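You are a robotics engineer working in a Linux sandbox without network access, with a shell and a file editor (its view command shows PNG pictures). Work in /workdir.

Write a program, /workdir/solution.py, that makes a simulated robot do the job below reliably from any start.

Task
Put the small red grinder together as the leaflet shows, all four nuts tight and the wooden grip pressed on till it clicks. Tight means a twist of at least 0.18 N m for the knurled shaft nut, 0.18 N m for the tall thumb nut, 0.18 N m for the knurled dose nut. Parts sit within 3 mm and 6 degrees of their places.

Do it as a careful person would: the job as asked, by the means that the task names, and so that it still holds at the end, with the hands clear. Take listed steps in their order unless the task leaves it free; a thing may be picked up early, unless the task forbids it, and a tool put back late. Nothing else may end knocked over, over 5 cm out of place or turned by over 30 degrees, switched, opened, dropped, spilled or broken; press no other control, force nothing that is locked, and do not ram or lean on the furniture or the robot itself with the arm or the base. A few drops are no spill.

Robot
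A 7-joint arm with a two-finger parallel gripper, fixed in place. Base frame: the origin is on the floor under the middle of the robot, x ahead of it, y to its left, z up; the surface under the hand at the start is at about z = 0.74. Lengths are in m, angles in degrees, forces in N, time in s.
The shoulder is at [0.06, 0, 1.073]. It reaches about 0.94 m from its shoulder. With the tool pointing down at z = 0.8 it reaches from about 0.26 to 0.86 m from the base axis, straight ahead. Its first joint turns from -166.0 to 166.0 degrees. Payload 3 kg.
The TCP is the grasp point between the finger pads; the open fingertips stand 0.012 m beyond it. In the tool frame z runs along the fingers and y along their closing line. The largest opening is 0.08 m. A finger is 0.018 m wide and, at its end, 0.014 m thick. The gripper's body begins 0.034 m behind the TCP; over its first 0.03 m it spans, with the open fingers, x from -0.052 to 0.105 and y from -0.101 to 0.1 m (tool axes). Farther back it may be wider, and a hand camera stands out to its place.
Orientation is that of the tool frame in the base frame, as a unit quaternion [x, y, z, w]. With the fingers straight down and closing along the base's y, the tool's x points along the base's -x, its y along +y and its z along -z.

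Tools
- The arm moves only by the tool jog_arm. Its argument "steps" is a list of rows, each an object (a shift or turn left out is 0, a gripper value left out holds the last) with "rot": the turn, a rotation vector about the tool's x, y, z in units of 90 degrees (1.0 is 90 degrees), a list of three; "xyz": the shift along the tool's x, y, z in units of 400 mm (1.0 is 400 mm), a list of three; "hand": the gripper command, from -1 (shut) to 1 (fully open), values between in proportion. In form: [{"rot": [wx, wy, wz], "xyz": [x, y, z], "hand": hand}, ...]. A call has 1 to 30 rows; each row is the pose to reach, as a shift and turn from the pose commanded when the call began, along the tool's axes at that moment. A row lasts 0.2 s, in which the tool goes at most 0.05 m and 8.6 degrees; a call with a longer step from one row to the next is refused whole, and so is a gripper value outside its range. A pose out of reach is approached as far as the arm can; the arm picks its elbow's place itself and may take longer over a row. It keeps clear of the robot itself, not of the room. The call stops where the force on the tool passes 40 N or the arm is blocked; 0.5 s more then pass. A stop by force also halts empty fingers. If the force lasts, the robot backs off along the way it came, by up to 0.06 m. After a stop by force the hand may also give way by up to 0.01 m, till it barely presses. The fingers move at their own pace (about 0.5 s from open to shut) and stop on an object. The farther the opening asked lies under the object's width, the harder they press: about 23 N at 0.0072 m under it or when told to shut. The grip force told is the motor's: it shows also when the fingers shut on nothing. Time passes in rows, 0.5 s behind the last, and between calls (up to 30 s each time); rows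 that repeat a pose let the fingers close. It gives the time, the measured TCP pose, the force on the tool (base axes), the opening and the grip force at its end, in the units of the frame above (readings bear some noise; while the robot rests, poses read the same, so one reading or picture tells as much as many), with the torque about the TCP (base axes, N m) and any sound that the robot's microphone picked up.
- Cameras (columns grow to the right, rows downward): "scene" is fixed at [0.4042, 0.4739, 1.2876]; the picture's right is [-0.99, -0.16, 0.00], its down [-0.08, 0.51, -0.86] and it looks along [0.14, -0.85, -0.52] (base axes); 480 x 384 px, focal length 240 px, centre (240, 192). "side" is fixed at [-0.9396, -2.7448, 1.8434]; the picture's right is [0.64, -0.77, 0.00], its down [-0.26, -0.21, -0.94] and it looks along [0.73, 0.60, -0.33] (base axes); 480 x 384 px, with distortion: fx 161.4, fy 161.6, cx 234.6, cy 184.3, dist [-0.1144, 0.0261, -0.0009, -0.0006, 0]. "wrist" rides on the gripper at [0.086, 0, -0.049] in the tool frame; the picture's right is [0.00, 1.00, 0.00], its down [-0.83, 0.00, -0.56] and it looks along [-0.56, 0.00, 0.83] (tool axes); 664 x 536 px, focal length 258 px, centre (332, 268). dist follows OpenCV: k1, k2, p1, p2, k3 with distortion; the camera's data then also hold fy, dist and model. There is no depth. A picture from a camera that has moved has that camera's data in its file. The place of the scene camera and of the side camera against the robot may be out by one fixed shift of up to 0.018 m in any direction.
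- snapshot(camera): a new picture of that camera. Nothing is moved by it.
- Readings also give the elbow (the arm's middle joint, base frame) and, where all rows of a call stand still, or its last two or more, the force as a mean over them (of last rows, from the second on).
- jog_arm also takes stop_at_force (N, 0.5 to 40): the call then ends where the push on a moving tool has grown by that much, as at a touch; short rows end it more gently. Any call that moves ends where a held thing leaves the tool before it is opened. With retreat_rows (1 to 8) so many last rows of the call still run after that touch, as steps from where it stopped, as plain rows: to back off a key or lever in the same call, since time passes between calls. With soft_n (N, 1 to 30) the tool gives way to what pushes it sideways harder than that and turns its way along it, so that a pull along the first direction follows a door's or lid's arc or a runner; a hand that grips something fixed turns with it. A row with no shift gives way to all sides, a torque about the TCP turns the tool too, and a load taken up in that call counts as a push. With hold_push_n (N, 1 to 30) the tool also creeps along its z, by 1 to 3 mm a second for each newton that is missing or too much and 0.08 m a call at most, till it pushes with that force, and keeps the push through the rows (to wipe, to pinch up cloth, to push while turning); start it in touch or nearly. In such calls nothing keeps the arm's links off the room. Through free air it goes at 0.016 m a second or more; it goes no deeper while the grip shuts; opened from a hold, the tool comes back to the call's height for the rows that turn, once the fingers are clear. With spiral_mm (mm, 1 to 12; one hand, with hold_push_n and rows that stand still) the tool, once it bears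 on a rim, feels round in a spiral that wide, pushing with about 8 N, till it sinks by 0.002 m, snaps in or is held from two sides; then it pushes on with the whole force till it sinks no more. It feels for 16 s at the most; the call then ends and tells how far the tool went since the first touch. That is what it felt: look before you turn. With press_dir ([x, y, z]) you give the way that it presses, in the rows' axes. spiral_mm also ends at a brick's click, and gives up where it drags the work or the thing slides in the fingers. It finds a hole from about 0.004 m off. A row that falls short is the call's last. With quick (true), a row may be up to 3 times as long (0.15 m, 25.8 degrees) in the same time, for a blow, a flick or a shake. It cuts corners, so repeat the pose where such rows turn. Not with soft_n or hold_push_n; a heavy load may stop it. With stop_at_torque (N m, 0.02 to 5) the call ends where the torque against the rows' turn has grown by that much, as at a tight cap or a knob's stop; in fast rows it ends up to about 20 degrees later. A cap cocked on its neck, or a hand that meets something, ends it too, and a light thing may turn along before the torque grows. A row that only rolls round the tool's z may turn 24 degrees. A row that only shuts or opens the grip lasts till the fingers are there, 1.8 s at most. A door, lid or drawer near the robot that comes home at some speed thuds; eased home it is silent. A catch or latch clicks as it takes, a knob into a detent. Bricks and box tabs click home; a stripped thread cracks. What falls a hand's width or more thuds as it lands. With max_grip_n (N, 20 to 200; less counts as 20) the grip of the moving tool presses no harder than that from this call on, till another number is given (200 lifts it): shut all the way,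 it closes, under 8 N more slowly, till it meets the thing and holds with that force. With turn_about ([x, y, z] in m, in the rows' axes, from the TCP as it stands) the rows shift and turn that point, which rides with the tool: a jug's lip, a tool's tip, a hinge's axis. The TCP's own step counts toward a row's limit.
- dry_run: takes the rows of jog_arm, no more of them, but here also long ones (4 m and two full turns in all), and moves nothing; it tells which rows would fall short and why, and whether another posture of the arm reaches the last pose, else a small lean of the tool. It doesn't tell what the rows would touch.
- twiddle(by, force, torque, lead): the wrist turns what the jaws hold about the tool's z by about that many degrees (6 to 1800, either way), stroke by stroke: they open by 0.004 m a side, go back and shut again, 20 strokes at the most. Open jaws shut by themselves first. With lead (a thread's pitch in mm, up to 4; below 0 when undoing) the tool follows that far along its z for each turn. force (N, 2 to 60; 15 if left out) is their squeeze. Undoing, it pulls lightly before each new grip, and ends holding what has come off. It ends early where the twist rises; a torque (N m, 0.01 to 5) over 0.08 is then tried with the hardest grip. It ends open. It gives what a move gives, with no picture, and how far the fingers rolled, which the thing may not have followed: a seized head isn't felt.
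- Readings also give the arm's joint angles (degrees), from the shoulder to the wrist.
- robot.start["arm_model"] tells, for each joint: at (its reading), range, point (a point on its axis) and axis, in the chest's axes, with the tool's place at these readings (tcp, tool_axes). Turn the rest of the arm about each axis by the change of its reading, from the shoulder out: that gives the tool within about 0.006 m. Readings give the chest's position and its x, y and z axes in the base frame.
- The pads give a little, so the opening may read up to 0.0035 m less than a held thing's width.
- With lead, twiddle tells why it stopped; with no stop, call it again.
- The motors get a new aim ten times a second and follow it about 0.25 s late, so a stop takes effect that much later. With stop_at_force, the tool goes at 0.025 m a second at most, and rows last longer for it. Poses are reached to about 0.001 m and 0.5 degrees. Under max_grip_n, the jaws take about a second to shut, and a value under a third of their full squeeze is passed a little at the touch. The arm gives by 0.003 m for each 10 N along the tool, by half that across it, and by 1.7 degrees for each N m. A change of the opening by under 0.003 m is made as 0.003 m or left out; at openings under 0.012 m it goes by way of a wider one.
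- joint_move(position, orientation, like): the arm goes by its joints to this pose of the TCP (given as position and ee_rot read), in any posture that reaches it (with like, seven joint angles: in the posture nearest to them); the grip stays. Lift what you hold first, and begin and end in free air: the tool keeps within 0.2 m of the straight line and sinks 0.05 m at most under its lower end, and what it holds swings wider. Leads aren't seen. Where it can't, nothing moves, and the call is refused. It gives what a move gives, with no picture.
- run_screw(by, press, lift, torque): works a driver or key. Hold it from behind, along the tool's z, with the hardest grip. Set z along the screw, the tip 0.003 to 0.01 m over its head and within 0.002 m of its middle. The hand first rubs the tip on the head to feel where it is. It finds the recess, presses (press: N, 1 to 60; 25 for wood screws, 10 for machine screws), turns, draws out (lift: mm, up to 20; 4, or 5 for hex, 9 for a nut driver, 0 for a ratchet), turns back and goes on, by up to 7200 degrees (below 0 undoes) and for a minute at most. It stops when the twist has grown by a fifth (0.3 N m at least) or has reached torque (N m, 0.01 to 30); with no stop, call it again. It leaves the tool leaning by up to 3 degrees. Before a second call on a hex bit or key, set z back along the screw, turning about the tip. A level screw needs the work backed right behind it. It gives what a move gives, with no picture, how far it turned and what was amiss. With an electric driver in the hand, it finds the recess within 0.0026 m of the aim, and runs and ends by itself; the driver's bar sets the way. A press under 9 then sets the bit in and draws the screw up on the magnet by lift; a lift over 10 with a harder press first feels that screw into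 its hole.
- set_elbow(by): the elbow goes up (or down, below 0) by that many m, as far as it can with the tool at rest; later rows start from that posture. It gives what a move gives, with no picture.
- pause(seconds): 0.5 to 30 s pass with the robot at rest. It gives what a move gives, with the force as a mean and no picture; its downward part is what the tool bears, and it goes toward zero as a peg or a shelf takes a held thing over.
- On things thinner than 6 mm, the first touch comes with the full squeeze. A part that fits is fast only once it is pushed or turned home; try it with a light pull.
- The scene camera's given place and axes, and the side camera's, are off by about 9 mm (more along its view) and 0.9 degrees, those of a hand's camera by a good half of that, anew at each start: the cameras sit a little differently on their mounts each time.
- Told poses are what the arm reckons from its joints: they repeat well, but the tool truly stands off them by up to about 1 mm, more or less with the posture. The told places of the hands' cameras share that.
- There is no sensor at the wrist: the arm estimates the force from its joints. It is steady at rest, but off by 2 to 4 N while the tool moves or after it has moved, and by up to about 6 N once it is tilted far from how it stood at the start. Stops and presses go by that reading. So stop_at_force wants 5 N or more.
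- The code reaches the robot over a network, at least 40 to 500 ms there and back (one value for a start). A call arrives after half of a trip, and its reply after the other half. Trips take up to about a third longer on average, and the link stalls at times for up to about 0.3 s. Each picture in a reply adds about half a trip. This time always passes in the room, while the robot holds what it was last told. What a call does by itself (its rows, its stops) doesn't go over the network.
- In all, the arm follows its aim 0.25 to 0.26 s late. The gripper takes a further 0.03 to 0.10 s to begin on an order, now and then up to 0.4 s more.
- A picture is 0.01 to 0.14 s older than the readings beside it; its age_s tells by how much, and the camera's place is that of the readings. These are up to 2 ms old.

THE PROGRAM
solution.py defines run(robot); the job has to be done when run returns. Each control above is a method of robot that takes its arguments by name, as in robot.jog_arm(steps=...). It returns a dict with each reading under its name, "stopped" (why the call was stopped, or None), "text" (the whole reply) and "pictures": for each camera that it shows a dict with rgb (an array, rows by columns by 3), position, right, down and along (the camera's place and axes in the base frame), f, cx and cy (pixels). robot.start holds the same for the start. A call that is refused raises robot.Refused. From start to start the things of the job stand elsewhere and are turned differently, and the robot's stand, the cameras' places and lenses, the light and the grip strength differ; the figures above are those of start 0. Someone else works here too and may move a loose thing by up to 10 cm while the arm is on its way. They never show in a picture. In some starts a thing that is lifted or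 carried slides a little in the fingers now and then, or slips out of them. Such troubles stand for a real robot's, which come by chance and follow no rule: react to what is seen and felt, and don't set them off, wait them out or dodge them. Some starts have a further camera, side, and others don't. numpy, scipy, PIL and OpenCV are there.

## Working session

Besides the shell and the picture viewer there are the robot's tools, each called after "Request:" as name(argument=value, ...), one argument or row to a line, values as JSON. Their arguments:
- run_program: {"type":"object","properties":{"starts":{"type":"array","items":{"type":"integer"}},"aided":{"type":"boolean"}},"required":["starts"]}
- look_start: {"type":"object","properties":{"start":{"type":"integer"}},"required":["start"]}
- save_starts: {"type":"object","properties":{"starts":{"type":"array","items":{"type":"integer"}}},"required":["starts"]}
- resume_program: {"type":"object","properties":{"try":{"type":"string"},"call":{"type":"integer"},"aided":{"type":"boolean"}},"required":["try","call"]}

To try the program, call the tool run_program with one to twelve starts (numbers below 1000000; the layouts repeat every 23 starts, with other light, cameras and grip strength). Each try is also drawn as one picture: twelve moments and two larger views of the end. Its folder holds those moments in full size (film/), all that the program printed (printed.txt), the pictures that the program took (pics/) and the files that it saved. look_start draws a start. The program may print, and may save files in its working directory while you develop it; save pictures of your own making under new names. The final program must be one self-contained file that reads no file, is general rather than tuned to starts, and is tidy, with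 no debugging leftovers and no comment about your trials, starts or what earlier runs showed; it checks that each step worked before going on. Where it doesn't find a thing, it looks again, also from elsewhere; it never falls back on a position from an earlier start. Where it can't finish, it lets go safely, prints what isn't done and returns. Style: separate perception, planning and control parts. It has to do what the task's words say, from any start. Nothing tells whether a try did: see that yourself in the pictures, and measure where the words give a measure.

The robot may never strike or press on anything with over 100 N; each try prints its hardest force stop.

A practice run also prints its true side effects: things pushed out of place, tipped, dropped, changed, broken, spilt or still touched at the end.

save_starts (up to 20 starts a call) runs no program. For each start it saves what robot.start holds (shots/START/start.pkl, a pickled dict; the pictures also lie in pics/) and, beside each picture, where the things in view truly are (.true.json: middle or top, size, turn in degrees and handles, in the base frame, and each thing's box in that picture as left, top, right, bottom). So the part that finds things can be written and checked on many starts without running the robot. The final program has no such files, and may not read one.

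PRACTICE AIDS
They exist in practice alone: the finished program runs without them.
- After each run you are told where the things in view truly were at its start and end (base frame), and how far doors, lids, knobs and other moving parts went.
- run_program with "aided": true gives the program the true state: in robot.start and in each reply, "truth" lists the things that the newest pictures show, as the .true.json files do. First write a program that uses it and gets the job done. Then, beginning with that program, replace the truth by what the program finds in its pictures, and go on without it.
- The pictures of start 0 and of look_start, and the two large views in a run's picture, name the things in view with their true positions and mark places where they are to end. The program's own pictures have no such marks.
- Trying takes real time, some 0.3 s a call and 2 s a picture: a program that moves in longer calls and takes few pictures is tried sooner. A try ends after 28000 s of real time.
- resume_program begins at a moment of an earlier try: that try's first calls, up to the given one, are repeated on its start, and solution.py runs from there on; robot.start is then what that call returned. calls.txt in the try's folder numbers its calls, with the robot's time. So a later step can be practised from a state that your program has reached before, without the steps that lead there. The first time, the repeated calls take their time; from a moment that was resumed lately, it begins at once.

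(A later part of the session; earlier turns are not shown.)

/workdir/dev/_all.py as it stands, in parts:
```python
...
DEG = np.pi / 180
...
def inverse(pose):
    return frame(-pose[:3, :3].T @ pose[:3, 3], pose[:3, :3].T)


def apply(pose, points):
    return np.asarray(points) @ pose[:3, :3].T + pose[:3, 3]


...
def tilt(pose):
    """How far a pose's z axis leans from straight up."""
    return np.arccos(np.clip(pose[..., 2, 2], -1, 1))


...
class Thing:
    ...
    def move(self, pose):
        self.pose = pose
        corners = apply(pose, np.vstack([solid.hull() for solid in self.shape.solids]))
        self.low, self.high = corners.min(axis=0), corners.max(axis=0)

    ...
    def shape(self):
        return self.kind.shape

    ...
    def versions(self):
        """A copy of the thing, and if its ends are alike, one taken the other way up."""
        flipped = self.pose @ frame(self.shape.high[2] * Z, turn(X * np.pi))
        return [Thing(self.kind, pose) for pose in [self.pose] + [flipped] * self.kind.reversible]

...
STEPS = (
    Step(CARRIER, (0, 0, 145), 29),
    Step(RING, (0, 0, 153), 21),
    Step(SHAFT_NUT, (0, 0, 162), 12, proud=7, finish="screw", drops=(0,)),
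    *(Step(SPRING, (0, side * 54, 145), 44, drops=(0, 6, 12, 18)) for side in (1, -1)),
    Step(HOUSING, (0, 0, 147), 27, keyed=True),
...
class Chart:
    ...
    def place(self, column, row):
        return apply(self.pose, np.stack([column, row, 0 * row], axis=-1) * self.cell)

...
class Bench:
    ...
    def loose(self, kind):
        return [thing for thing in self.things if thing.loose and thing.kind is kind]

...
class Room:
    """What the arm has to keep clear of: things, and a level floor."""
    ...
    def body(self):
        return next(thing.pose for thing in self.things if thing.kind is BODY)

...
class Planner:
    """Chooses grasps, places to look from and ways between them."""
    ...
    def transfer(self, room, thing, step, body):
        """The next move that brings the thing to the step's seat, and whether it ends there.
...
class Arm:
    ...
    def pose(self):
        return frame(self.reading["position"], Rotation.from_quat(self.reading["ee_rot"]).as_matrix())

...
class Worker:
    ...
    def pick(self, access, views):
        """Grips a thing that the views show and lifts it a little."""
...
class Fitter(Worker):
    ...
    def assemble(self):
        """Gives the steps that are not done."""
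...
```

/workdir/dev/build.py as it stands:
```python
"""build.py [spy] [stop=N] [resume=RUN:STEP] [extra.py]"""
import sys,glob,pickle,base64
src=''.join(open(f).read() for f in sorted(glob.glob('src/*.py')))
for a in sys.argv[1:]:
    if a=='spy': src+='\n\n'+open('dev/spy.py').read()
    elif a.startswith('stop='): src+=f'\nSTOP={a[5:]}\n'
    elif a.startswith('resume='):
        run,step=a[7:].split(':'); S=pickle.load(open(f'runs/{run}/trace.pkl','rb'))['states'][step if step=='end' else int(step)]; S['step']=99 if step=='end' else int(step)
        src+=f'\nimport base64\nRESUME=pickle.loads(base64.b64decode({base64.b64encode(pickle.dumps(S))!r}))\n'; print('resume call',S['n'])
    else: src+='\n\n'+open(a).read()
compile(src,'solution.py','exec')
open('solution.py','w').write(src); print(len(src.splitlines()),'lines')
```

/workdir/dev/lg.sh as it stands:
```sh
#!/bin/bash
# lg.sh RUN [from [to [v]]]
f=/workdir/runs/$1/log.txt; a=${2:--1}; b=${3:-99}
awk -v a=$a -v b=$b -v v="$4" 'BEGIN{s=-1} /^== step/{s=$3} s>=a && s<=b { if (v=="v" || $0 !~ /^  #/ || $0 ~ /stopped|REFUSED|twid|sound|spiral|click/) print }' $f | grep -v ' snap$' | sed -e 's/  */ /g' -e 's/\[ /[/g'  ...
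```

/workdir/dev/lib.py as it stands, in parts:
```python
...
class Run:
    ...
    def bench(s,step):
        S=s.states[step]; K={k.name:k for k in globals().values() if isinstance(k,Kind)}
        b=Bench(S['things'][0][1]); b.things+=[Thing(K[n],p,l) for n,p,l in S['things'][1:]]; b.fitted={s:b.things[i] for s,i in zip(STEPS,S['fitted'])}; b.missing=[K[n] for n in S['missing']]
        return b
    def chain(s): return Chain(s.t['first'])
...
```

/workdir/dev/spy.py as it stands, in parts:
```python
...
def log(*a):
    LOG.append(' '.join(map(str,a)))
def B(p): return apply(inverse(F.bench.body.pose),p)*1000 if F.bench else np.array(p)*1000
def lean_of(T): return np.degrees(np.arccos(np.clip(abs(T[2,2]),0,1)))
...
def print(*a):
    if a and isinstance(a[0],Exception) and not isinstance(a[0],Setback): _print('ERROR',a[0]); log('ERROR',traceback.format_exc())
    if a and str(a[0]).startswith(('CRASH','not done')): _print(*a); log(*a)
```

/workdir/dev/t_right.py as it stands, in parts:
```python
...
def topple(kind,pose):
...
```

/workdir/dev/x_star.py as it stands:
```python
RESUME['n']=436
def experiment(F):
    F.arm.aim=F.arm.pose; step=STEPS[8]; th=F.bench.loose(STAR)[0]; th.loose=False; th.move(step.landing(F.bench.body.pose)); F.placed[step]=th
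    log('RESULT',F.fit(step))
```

```bash
cd /workdir && cat > dev/t_real.py <<'E'
from t_plan import *
from t_right import topple
run,i=sys.argv[1],sys.argv[2]; k=int(sys.argv[3])
R=Run(run); b=R.bench(i if i=='end' else int(i)); P=Planner(R.chain()); body=b.body.pose; step=STEPS[k]; kind=step.kind
print([ (t.kind.name) for t in b.things if t.loose])
th=b.loose(kind)[0]; F=b.things
out=f"{kind.name} {np.round(apply(inverse(body),th.middle)*1000).astype(int)}"
for n in range(8):
    th.move(max(th.versions(),key=lambda v:v.pose[2,2]).pose)
    t0=time.time(); mv,direct=P.transfer(Room(F),th,step,body); out+=f' | {tilt(th.pose)/DEG:.0f}: '
    if mv is None: out+=f'NONE {time.time()-t0:.0f}s'; break
    if not hasattr(mv,'pick'):
        out+=f"RAKE o{mv.opening*1000:.0f} l{np.degrees(np.arccos(-mv.stroke[0,2,2])):.0f} to{np.round(apply(inverse(body)@mv.end,kind.shape.middle)[:2]*1000).astype(int)} {time.time()-t0:.0f}s"; min(F,key=lambda t:np.linalg.norm(t.middle-mv.thing.middle)).move(topple(mv.thing.kind,mv.end)); continue
    out+=f"{'' if mv.pick.thing.kind is kind else mv.pick.thing.kind.name[-6:]} c{mv.cost:.0f} t{tilt(mv.place.thing.pose)/DEG:.0f} {time.time()-t0:.0f}s"
    if direct: out+=' OK'; break
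    p=mv.place.thing; min(F,key=lambda t:np.linalg.norm(t.middle-mv.pick.thing.middle)).move(topple(p.kind,p.pose))
print(out)
E
(timeout 550 python3 dev/t_real.py 029_start155 4 4 > v/r1.txt 2>&1 & timeout 550 python3 dev/t_real.py 029_start149 end 15 > v/r2.txt 2>&1; wait; cat v/r1.txt v/r2.txt); dev/lg.sh 029_start149 | tail -40
```

```text
['grounds tray', 'large lid', 'hopper', 'doser glass', 'small lid', 'burr housing', 'finger guard', 'dose plate', 'doser star', 'sweeper', 'dose nut', 'thumb nut', 'thumb nut', 'wooden grip', 'spring']
spring [-33 -96   7] | 87: hopper c0 t0 231s | 87: RAKE o80 l24 to[-120 -119] 104s | 90:  c9 t0 2s OK
['grounds tray', 'large lid', 'finger guard', 'hopper']
hopper [ -24 -264   42] | 60:  c6 t0 19s | 0:  c0 t0 1s OK
 track s0.85 TRUTH off[0.3 -0.4 -0.] tilt0 yaw-37
 inspect small lid s0.75 d[-1.3 -0.1 -0.3] r[0.3 0.3 -0.] TRUTH off[0.6 -0.7 0.3] tilt0 yaw-38
== step 15 hopper (call 894) 332MB
 plan 0s hopper direct 0.0 [c0.0 lean0 w3 o16 t0 at[100.1 -343.4 49.3] q[82 39 0 99 0 42 -48]] -> [c0.0 lean0 w3 o16 t0 at[-0. -0. 233.] q[48 16 0 106 0 58 -47]]
 confirm hopper True s0.90 n3 d[0.4 0. 0.2] r[0. -0.1 0.] TRUTH off[1.2 -0.6 -0.2] tilt0 yaw200
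 grip hopper s0.62 n303 o3.4 d[-0.3 -0.6 0.] r[-0. 0.2 -0.] TRUTH off[0.8 -0.4 0.] tilt0 yaw200
 #911 [17] t2353 [-14.5 -197.5 190.7] l1 F[0.9 1.1 0.9] o0.0 g24 q[58 27 12 103 -8 51 -43] stopped in row 9: the held thing left the tool; the commanded pose is now the measured one
 SETBACK the hopper has slipped
 search 0.5 0s found [] missing ['hopper']
 suspects hopper 18s ['[-24 -264 42]t60', '[-81 -266 50]t80']
 match s0.88 (array([-24.1, -264.2, 41.8]), 't60', 'TRUTH off[0.8 -0.6 0.2] tilt60 yaw157')
 search 0.3 0s found [] missing []
 plan 1s None
 SETBACK the hand cannot get at the hopper
 search 0.5 0s found [] missing ['hopper']
 match s0.83 (array([-25.1, -263.9, 41.3]), 't60', 'TRUTH off[1.8 -0.9 0.7] tilt60 yaw157')
 match s0.82 (array([-25.1, -264. , 41.3]), 't60', 'TRUTH off[1.8 -0.9 0.7] tilt60 yaw157')
 match s0.18 (array([-25.1, -230.6, 50.7]), 't61', 'TRUTH off[1.8 -34.2 -8.7] tilt60 yaw157')
 suspects hopper 20s ['[-25 -264 41]t60', '[-25 -231 51]t61']
 match s0.87 (array([-24.2, -263.8, 41.5]), 't60', 'TRUTH off[0.9 -1. 0.5] tilt60 yaw157')
 search 0.3 0s found [] missing []
 plan 1s None
 SETBACK the hand cannot get at the hopper
 search 0.5 0s found [] missing ['hopper']
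 match s0.79 (array([-24.5, -263.8, 41.4]), 't60', 'TRUTH off[1.2 -1.1 0.6] tilt60 yaw157')
 match s0.79 (array([-24.5, -263.7, 41.4]), 't60', 'TRUTH off[1.2 -1.1 0.6] tilt60 yaw157')
 suspects hopper 17s ['[-25 -264 41]t60']
 match s0.87 (array([-24.3, -264.3, 41.7]), 't60', 'TRUTH off[1. -0.5 0.3] tilt60 yaw157')
 search 0.3 0s found [] missing []
 plan 1s None
 SETBACK the hand cannot get at the hopper
 search 0.5 0s found [] missing ['hopper']
 match s0.80 (array([-25.2, -263.8, 41.3]), 't60', 'TRUTH off[1.9 -1. 0.7] tilt60 yaw157')
 match s0.80 (array([-25.2, -263.8, 41.3]), 't60', 'TRUTH off[1.8 -1. 0.7] tilt60 yaw157')
 match s0.81 (array([-25.3, -263.8, 41.2]), 't60', 'TRUTH off[2. -1. 0.8] tilt60 yaw157')
 suspects hopper 17s ['[-25 -264 41]t60']
 match s0.86 (array([-24.3, -263.9, 41.6]), 't60', 'TRUTH off[1. -0.9 0.4] tilt60 yaw157')
 search 0.3 0s found [] missing []
not done hopper
hardest []
```

```bash
cd /workdir && cat dev/spy.py; ls dev
```

```text
# ---- development harness (never part of the final file) ----
import pickle,time,traceback,sys as _sys
np.set_printoptions(precision=1,suppress=True,linewidth=200)
LOG=[]; LOADS=[]; REPLIES=[]; STATES={}; F=None
def log(*a):
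    LOG.append(' '.join(map(str,a)))
def B(p): return apply(inverse(F.bench.body.pose),p)*1000 if F.bench else np.array(p)*1000
def lean_of(T): return np.degrees(np.arccos(np.clip(abs(T[2,2]),0,1)))
_SKIP=('time','position','ee_rot','force','ft_torque','opening','grasp_force','joint angles','elbow','chest position','chest axes',"joints allow a turn about the tool's z of",'mean force','stops so far','truth')
class Spy:
    def __init__(s,r,n=0): s.r=r; s.start=r.start; s.Refused=r.Refused; s.n=n; s.truth=None
    def __getattr__(s,name):
        def f(**kw):
            s.n+=1
            try: rep=getattr(s.r,name)(**kw)
            except s.r.Refused as e: log(f'  #{s.n} {name} REFUSED {e}'); REPLIES.append((s.n,name,kw,str(e))); raise
            keep={k:v for k,v in rep.items() if k!='pictures'}
            keep['pictures']={c:{k:v for k,v in p.items() if k!='rgb'} for c,p in (rep.get('pictures') or {}).items()}
            REPLIES.append((s.n,name,kw,keep))
            if name=='snapshot':
                s.truth=rep.get('truth'); log(f'  #{s.n} snap')
            elif name!='pause':
                T=frame(rep['position'],Rotation.from_quat(rep['ee_rot']).as_matrix())
                extra=[x[:150] for x in rep['text'].split('\n') if x.split(':')[0] not in _SKIP]
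                args={k:(len(v) if k=='steps' else round(v,2) if isinstance(v,float) else v) for k,v in kw.items() if k not in ('press_dir','position','orientation','like')}
                hand=kw.get('steps',[{}])[0].get('hand')
                log(f"  #{s.n} {name[:4]}{list(args.values())}{'' if hand is None else ' h%.0f'%((hand+1)*40)} t{rep['time']:.0f} {B(T[:3,3])} l{lean_of(T):.0f} F{np.array(rep['force'])} o{rep['opening']*1000:.1f} g{rep['grasp_force']:.0f} q{np.round(rep['joint angles']).astype(int)}",*extra)
            return rep
        return f
def _wrap(owner,name,before=None,after=None):
    orig=owner[name] if isinstance(owner,dict) else getattr(owner,name)
    def f(*a,**k):
        note=before(*a,**k) if before else None
        t=time.process_time(); r=orig(*a,**k)
        if after: after(r,note,time.process_time()-t,*a,**k)
        return r
    if isinstance(owner,dict): owner[name]=f
    else: setattr(owner,name,f)
def _diff(a,b,R=np.eye(3)): return f"d{R.T@(b[:3,3]-a[:3,3])*1000} r{R.T@turn_vector(b@inverse(a))/DEG}"
def _acc(a):
    T=a.thing.pose@a.grasp; return f"c{a.cost:.1f} lean{lean_of(T):.0f} w{a.width*1000:.0f} o{a.opening*1000:.0f}{'B' if a.open_way else ''}{'S' if a.held_way else ''} t{tilt(a.thing.pose)/DEG:.0f} at{B(a.thing.middle)} q{np.degrees(a.joints).round().astype(int)}"
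def _truth(kind,p):
    names={'spring':'coil spring','shaft nut':'knurled shaft nut','thumb nut':'tall thumb nut','sweeper':'doser sweeper','dose nut':'knurled dose nut','wooden grip':'wooden lever grip','small lid':'small doser lid','hopper':'amber hopper','large lid':'large hopper lid'}
    c=[t for t in F.arm.robot.truth or [] if t['name']==names.get(kind.name,kind.name)]
    if not c: return ''
    t=min(c,key=lambda t:np.linalg.norm(t['centre']-p))
    if np.linalg.norm(t['centre']-p)>0.06: return ''
    return f"TRUTH off{B(t['centre'])-B(p)} tilt{t.get('tilt')} yaw{t['yaw']-90-heading(F.bench.body.pose[:3,0])/DEG:.0f}"
_lk=[0]
_wrap(globals(),'likeness',None,lambda r,n,t,*a,**k:_lk.__setitem__(0,r))
_ms=[0]
_wrap(globals(),'mean_support',None,lambda r,n,t,*a,**k:_ms.append(r))
def _mid(L,v): return apply(v.tool@L.pose,L.shape.middle[2]*Z)
_wrap(Load,'__init__',None,lambda r,n,t,L,kind,pose,v:log(f" grip {kind.name} s{mean_support(L.shape,L.pose,[v.from_tool()]):.2f} n{len(L.imprint.edges[0])} o{v.opening*1000:.1f}",_diff(pose,L.pose),_truth(kind,_mid(L,v))) or LOADS.append((F.arm.robot.n,kind.name,pose,L.pose)))
_wrap(Load,'track',lambda L,v:L.pose,lambda r,n,t,L,v:log(f" track s{r:.2f}",'SLID '+_diff(n,L.pose) if n is not L.pose else '',_truth(L.kind,_mid(L,v))))
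def _trav(r,n,t,f,goal,joints):
    q=f.arm.joints; c=f.room.crowding(f.arm.chain.links(np.array([q,joints])))
    if c[0]>c[1]+1 or abs(q-joints).max()>45*DEG: log(' posture',np.degrees(q).round().astype(int),'planned',np.degrees(joints).round().astype(int),'crowding',c)
_wrap(Worker,'travel',None,_trav)
_wrap(Bench,'calibrate',None,lambda r,n,t,b,v:log(f" calib s{r:.2f} n{len(v)} body",b.body.pose[:3,3]*1000,heading(b.body.pose[:3,0])/DEG,'mount',v[0].mount.error[:3,3]*1000,turn_vector(v[0].mount.error)/DEG))
_wrap(Bench,'search',lambda b,*a:list(b.things),lambda r,n,t,b,v,least,about=None:log(f" search {least} {t:.0f}s found",[f"{x.kind.name}{B(x.middle).round().astype(int)}" for x in b.things if x not in n],'missing',[k.name for k in b.missing]))
_wrap(Bench,'confirm',lambda b,th,v:th.pose,lambda r,n,t,b,th,v:log(f" confirm {th.kind.name} {r} s{_lk[0]:.2f} n{len(v)}",_diff(n,th.pose),_truth(th.kind,apply(th.pose,th.shape.middle[2]*Z))) if r is not None and (len(v)>2 or not r or _lk[0]<.45 or apart(n,th.pose)[0]>3*MM) else None)
_wrap(Bench,'sighted_body',None,lambda r,n,t,b,*a:log(" body",_diff(b.body.pose,r,r[:3,:3])) if apart(b.body.pose,r)[0]>1.2*MM else None)
_wrap(Bench,'inspect',lambda b,p,*a:(p.pose,len(_ms)),lambda r,n,t,b,p,v,rise:log(f" inspect {p.kind.name} s{max(_ms[n[1]:]):.2f}",_diff(n[0],p.pose,b.body.pose[:3,:3]),_truth(p.kind,apply(p.pose,p.shape.middle[2]*Z))))
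_wrap(Planner,'transfer',None,lambda r,n,t,*a:log(f" plan {t:.0f}s",r[0] and f"{r[0].pick.thing.kind.name} {'direct' if r[1] else 'ASIDE'} {r[0].cost:.1f} [{_acc(r[0].pick)}] -> [{_acc(r[0].place)}]"))
_wrap(Rummage,'suspects',None,lambda r,n,t,R:log(f" suspects {R.kind.name} {t:.0f}s",[f"{B(x.middle).round().astype(int)}t{tilt(x.pose)/DEG:.0f}" for x in r]))
_wrap(Rummage,'match',None,lambda r,n,t,R,p:log(f" match s{r[0]:.2f}",r[1] is not None and (B(apply(r[1],R.kind.shape.middle)),f"t{tilt(r[1])/DEG:.0f}",_truth(R.kind,apply(r[1],R.kind.shape.middle)))) if len(R.views)<=3 and r[0]>0.15 else None)
def _pack(t): return t.kind.name,t.pose,t.loose
def _state():
    b=F.bench; return dict(n=F.arm.robot.n,things=[_pack(t) for t in b.things],fitted=[b.things.index(t) for t in b.fitted.values()],missing=[k.name for k in b.missing],aim=F.arm.aim,mount=(F.arm.mount.samples[-9:],F.arm.mount.told,F.arm.mount.error),first=FIRST)
def _step(f,step):
    i=STEPS.index(step); STATES[i]=_state(); log(f"== step {i} {step.kind.name} (call {F.arm.robot.n}) {__import__('resource').getrusage(0).ru_maxrss//1024}MB"); _save()
    if i>=globals().get('STOP',99): raise SystemExit
_wrap(Fitter,'fit',_step)
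_wrap(Fitter,'still_sits',lambda f,s:log('== step 19 recheck',s.kind.name))
_init=Setback.__init__
_sb=[0]
def _setback(s,*a):
    log(' SETBACK',*a); _save(); _init(s,*a); _sb[0]+=1
    if _sb[0]>globals().get('MAXSB',12) or F.arm.robot.n>2200: log('ABORT'); raise SystemExit
Setback.__init__=_setback
def _save():
    open('log.txt','w').write('\n'.join(LOG)+'\n'); pickle.dump(dict(replies=REPLIES,states=STATES,first=FIRST,loads=LOADS),open('trace.pkl','wb'))
def _restore(F,S):
    K={k.name:k for k in globals().values() if isinstance(k,Kind)}
    b=F.bench=Bench(S['things'][0][1]); b.surveyed=True; b.things+=[Thing(K[n],p,l) for n,p,l in S['things'][1:]]; b.fitted={s:b.things[i] for s,i in zip(STEPS,S['fitted'])}; b.missing=[K[n] for n in S['missing']]
    F.arm.aim=S['aim']; F.arm.mount.samples,F.arm.mount.told,F.arm.mount.error=S['mount']
def run(robot):
    global F,FIRST
    S=globals().get('RESUME'); spy=Spy(robot,S['n'] if S else 0)
    FIRST=S['first'] if S else {k:v for k,v in robot.start.items() if k!='pictures'}
    try:
        if S:
            spy.start=dict(FIRST,pictures=robot.start.get('pictures') or {'wrist':dict(f=258,cx=332,cy=268,rgb=np.zeros((536,664,3)),right=X,down=Y,along=Z,position=Z)}); F=Fitter(spy); _restore(F,S); spy.pause(seconds=0.5); F.arm.reading=REPLIES[-1][3]
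            if 'experiment' in globals(): experiment(F)
            else:
                F.explore=lambda:True; F.fetch_early=lambda:True; F.take_stock=lambda:True; fit0=F.fit; F.fit=lambda step:fit0(step) if STEPS.index(step)>=S['step'] else True
                [print('not done',s.kind.name) for s in F.assemble()[:1]]
        else:
            F=Fitter(spy); [print('not done',s.kind.name) for s in F.assemble()[:1]]
    except SystemExit: pass
    except Exception: log(traceback.format_exc()); print('CRASH',traceback.format_exc()[-200:])
    try: STATES['end']=_state()
    except Exception: pass
    log('hardest',[r[3].get('stops so far') for r in REPLIES if isinstance(r[3],dict) and 'stops so far' in r[3]][-1:]); _save()

_print=print
def print(*a):
    if a and isinstance(a[0],Exception) and not isinstance(a[0],Setback): _print('ERROR',a[0]); log('ERROR',traceback.format_exc())
    if a and str(a[0]).startswith(('CRASH','not done')): _print(*a); log(*a)
_all.py
arm0.py
ba.py
base.py
body0.pkl
build.py
dims.py
drops.py
e1.py
e2.py
e3.py
e4.py
ed.py
fit_body.py
fit_fing.py
fit_fix.py
fit_parts.py
found0.pkl
found1.pkl
found10.pkl
found11.pkl
found2.pkl
found3.pkl
found4.pkl
found5.pkl
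found6.pkl
found7.pkl
found8.pkl
found9.pkl
inject.py
lg.sh
lib.py
refit.py
rum.sh
sb.sh
sheet.py
spy.py
src_ctx11
src_ctx12
src_ctx13
src_ctx14
st.py
t.py
t_arm.py
t_body.py
t_bore.py
t_cal.py
t_cal2.py
t_case.py
t_chain.py
t_comp.py
t_early.py
t_fallen.py
t_false.py
t_find.py
t_held.py
t_hit.py
t_insp.py
t_lid.py
t_lid2.py
t_ly.py
t_map.py
t_mc.py
t_mem.py
t_mem2.py
t_ortho.py
t_plan.py
t_rack.py
t_real.py
t_right.py
t_rum.py
t_samples.py
t_sheet.py
t_show.py
t_slips.py
t_spin.py
t_spot.py
t_track.py
t_tray.py
t_wall.py
t_why.py
tri.py
trip.py
truth.py
x_star.py
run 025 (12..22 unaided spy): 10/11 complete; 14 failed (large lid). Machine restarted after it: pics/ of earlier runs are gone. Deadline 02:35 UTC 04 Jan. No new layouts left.
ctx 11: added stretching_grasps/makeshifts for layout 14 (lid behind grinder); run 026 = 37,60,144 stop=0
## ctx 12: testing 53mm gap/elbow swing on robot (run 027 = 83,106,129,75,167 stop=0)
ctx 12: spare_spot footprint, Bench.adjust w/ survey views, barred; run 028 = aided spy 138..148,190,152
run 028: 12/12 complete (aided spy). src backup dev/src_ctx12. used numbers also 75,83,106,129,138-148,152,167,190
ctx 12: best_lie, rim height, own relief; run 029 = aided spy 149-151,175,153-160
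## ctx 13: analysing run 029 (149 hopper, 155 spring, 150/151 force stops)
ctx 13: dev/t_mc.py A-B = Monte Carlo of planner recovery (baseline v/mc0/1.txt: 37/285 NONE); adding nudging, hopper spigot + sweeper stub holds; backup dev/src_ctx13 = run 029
```

```bash
cd /workdir
python3 - <<'E'
s=open('dev/spy.py').read()
s=s.replace("""log(f" plan {t:.0f}s",r[0] and f"{r[0].pick""","""log(f" plan {t:.0f}s",f"NUDGE {r[0].thing.kind.name} o{r[0].opening*1000:.0f} lean{lean_of(r[0].stroke[0]):.0f} {B(r[0].thing.middle)}->{B(apply(r[0].end,r[0].thing.shape.middle))}" if isinstance(r[0],Nudge) else r[0] and f"{r[0].pick""")
open('dev/spy.py','w').write(s)
open('dev/x_on.py','w').write('''def experiment(F):
    F.explore=lambda:True; F.fetch_early=lambda:True; F.take_stock=lambda:True; fit0=F.fit
    F.home|=set(F.bench.fitted)
    F.fit=lambda step:fit0(step) if step not in F.bench.fitted else True
    [print('not done',s.kind.name) for s in F.assemble()[:1]]
''')
E
python3 dev/build.py spy stop=6 resume=029_start155:end dev/x_on.py
```

```text
resume call 412
3023 lines
```

Request:
resume_program(
  try="029_start155",
  call=412,
  aided=true,
)

```text
start 155: the program ran to its end; ended at 1653 s after 225 calls; force stops 0; side effects: none; picture: runs/030_start155/film.png
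truly, at the start (base frame, m): burr carrier middle [0.655, 0.364, 0.747], turned -79.0 degrees; burr ring middle [0.189, 0.481, 0.744], turned -108.0 degrees; coil spring middle [0.146, 0.304, 0.751], turned 20.0 degrees; coil spring middle [0.148, 0.436, 0.751], turned -13.0 degrees; burr housing middle [0.298, 0.613, 0.765], turned 169.0 degrees; amber hopper middle [0.519, 0.468, 0.789], turned -124.0 degrees; finger guard middle [0.266, 0.388, 0.778], turned 145.0 degrees; large hopper lid middle [0.754, 0.138, 0.755], turned -30.0 degrees; doser star middle [0.745, 0.307, 0.75], turned -126.0 degrees; dose plate middle [0.686, 0.013, 0.747], turned -134.0 degrees; doser sweeper middle [0.814, -0.053, 0.746], turned -49.0 degrees; doser glass middle [0.866, 0.057, 0.779], turned -61.0 degrees; small doser lid middle [0.718, -0.179, 0.755], turned 35.0 degrees; grounds tray middle [0.567, 0.056, 0.748], turned 134.0 degrees; knurled shaft nut middle [0.299, 0.318, 0.747], turned -57.0 degrees; tall thumb nut middle [0.349, 0.175, 0.753], turned 123.0 degrees
truly, at the end (base frame, m): burr carrier middle [0.569, 0.246, 0.892], turned -166.0 degrees; coil spring middle [0.607, 0.205, 0.896], turned -56.0 degrees; burr housing middle [0.569, 0.245, 0.912], turned -45.0 degrees; amber hopper middle [0.45, 0.551, 0.789], turned -124.0 degrees; finger guard middle [0.266, 0.388, 0.778], turned 145.0 degrees; large hopper lid middle [0.754, 0.138, 0.755], turned -30.0 degrees; doser star middle [0.745, 0.307, 0.75], turned -126.0 degrees; dose plate middle [0.686, 0.013, 0.747], turned -134.0 degrees; doser sweeper middle [0.814, -0.053, 0.746], turned -49.0 degrees; doser glass middle [0.866, 0.057, 0.779], turned -61.0 degrees; small doser lid middle [0.718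, -0.179, 0.755], turned 35.0 degrees; grounds tray middle [0.567, 0.056, 0.748], turned 134.0 degrees; knurled shaft nut middle [0.569, 0.244, 0.909], turned -139.0 degrees; tall thumb nut middle [0.349, 0.175, 0.753], turned 123.0 degrees; tall thumb nut middle [0.457, 0.312, 0.753], turned 45.0 degrees; knurled dose nut middle [0.602, -0.069, 0.749], turned -98.0 degrees
```

```bash
cd /workdir && W=220 dev/lg.sh 030_start155 | head -90
```

```text
== step 4 spring (call 413) 87MB
 plan 181s hopper ASIDE 0.0 [c0.0 lean0 w3 o16 t0 at[-123.3 -193.9 49.2] q[42 41 0 94 0 44 -38]] -> [c0.0 lean0 w3 o16 t0 at[120. -520. 49.] q[79 25 0 124 0 31 -41]]
 confirm hopper True s0.92 n3 d[0.2 -0.4 0.2] r[-0.2 -0. 0.] TRUTH off[0.1 -0.1 -0.4] tilt0 yaw-79
 grip hopper s0.60 n239 o3.6 d[-0.1 -0.7 -0.] r[0.1 0.2 -0.] TRUTH off[-0.3 -0.3 -0.5] tilt0 yaw-79
 track s0.57 SLID d[3.9 -0.2 -0.2] r[-0.1 2.6 0.4] TRUTH off[0.1 -0.7 -0.3] tilt1 yaw-39
 track s0.63 TRUTH off[-0.4 -0.2 -0.4] tilt2 yaw-79
 #450 [14, 5] t1208 [-161.5 -256.8 91.8] l3 F[-0.9 0.9 1.3] o3.6 g27 q[40 43 12 93 -10 43 -24] stopped in row 14 (force)
 plan 116s NUDGE spring o80 lean24 [-32.7 -95.1 6.4]->[-122.7 -95. 6.4]
 search 0.5 0s found [] missing ['spring']
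 suspects spring 6s ['[-112 -116 7]t98']
 match s0.70 (array([-111.7, -116.8, 7.5]), 't93', 'TRUTH off[-0.5 0.3 -0.5] tilt90 yaw-50')
 search 0.3 0s found [] missing []
 plan 40s spring ASIDE 2.5 [c0.5 lean20 w20 o33 t89 at[-112. -116.3 6.8] q[45 52 -4 86 -12 59 -35]] -> [c0.0 lean1 w20 o33 t91 at[152. 304. 6.6] q[-7 41 0 109 0 29 -47]]
 confirm spring True s0.68 n3 d[-0. -0.8 1.6] r[0. 0.6 -0.7] TRUTH off[0.4 0.1 -0.1] tilt90 yaw-50
 #534 [11, 6.0] t1458 [-114.2 -117.3 17.] l21 F[-2.4 -1.9 2.7] o33.1 g0 q[46 53 -6 82 -7 62 -40] stopped in row 11 (force)
 grip spring s0.16 n215 o21.9 d[0. -0.3 -0.] r[0. -0. -0.] TRUTH off[0.5 -0.1 -0.1] tilt92 yaw-49
 track s0.60 TRUTH off[0.5 0.1 -0.4] tilt87 yaw-95
 search 0.5 0s found [] missing ['spring']
 match s0.60 (array([151.5, 304.9, 6.8]), 't94', 'TRUTH off[0.5 -0.9 0.2] tilt90 yaw-95')
 match s0.58 (array([151.5, 304.3, 6.1]), 't90', 'TRUTH off[0.5 -0.4 0.9] tilt90 yaw-95')
 match s0.19 (array([155.5, 309.9, 13.]), 't151', 'TRUTH off[-3.5 -6. -6.] tilt90 yaw-95')
 suspects spring 5s ['[151 305 7]t94']
 match s0.82 (array([151.9, 304.3, 6.5]), 't92', 'TRUTH off[0.1 -0.4 0.5] tilt90 yaw-95')
 search 0.3 0s found [] missing []
 plan 3s spring direct 8.8 [c0.3 lean14 w14 o27 t89 at[151.8 304. 6.5] q[3 40 -10 116 -14 15 59]] -> [c7.1 lean75 w14 o27 t0 at[0. -54. 156.] q[55 46 -7 88 -43 105 -35]]
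 confirm spring True s0.79 n3 d[0.1 -0. -0.] r[-0.1 -0.1 0.] TRUTH off[-0.2 -0.3 0.] tilt90 yaw-95
 grip spring s0.60 n344 o12.4 d[0. -0.2 -0.] r[0. -0. 0.] TRUTH off[-0.1 -0.3 0.] tilt90 yaw-95
 track s0.61 TRUTH off[0.6 0.2 0.4] tilt179 yaw35
 inspect spring s0.62 d[-0.2 -1.1 -0.] r[-0.3 0.9 0.] TRUTH off[0.4 -0.1 0.] tilt180 yaw35
== step 5 burr housing (call 599) 367MB
 plan 0s burr housing direct 0.2 [c0.1 lean0 w54 o67 t0 at[-69.9 -452.4 25.2] q[69 42 0 101 0 37 -130]] -> [c0.1 lean0 w54 o67 t0 at[0. 0. 172.] q[26 13 0 123 0 44 41]]
 confirm burr housing True s0.94 n3 d[-0.1 -0.1 -0.1] r[-0. 0.1 0.] TRUTH off[0.6 0.1 -0.1] tilt0 yaw214
 grip burr housing s0.71 n817 o53.9 d[-0.2 -0. -0.1] r[-0.1 0.1 -0.4] TRUTH off[-0.3 -0.4 -0.2] tilt0 yaw214
 track s0.63 SLID d[0.2 0.1 3.2] r[-0.2 0.1 -0.5] TRUTH off[-0.2 0.8 -0.2] tilt0 yaw2
 track s0.82 SLID d[-0.2 -0.2 0.1] r[0.2 -0.1 -2.2] TRUTH off[-0.2 0.4 -0.1] tilt0 yaw2
 inspect burr housing s0.69 d[-0.9 -0.2 0.1] r[-0.1 -0.1 0.1] TRUTH off[0.6 -0.6 -0.1] tilt0 yaw-0
== step 6 thumb nut (call 637) 367MB
hardest []
```

```bash
cd /workdir && python3 dev/build.py spy resume=029_start149:end dev/x_on.py
```

```text
resume call 1028
3021 lines
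```

Request:
resume_program(
  try="029_start149",
  call=1028,
  aided=true,
)

```text
start 149: the program ran to its end; ended at 3244 s after 280 calls; force stops 0; side effects: none; picture: runs/031_start149/film.png
truly, at the start (base frame, m): burr carrier middle [0.188, 0.731, 0.747], turned 160.0 degrees; burr ring middle [0.109, 0.655, 0.744], turned 96.0 degrees; coil spring middle [0.204, 0.374, 0.751], turned 118.0 degrees; coil spring middle [0.205, 0.662, 0.751], turned 59.0 degrees; burr housing middle [0.026, 0.784, 0.765], turned 48.0 degrees; amber hopper middle [0.375, 0.665, 0.789], turned 134.0 degrees; finger guard middle [0.269, 0.802, 0.778], turned 93.0 degrees; large hopper lid middle [0.627, 0.387, 0.755], turned -26.0 degrees; doser star middle [0.288, 0.227, 0.75], turned -98.0 degrees; dose plate middle [0.577, 0.218, 0.747], turned 43.0 degrees; doser sweeper middle [0.57, 0.126, 0.746], turned -136.0 degrees; doser glass middle [0.77, 0.168, 0.779], turned 54.0 degrees; small doser lid middle [0.611, 0.043, 0.755], turned -109.0 degrees; grounds tray middle [0.447, 0.27, 0.748], turned -49.0 degrees; knurled shaft nut middle [-0.02, 0.537, 0.747], turned 17.0 degrees; tall thumb nut middle [0.252, 0.529, 0.753], turned -119.0 degrees
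truly, at the end (base frame, m): coil spring middle [0.466, 0.418, 0.896], turned 173.0 degrees; burr housing middle [0.428, 0.457, 0.912], turned -45.0 degrees; amber hopper middle [0.428, 0.457, 0.973], turned -158.0 degrees; large hopper lid middle [0.428, 0.457, 1.031], turned 71.0 degrees; doser glass middle [0.347, 0.376, 0.879], turned -44.0 degrees; small doser lid middle [0.349, 0.378, 0.927], turned -83.0 degrees; grounds tray middle [0.332, 0.359, 0.764], turned -45.0 degrees; tall thumb nut middle [0.39, 0.494, 0.932], turned -137.0 degrees; tall thumb nut middle [0.466, 0.418, 0.932], turned -1.0 degrees; wooden lever grip middle [0.412, 0.313, 0.849], turned -14.0 degrees
```

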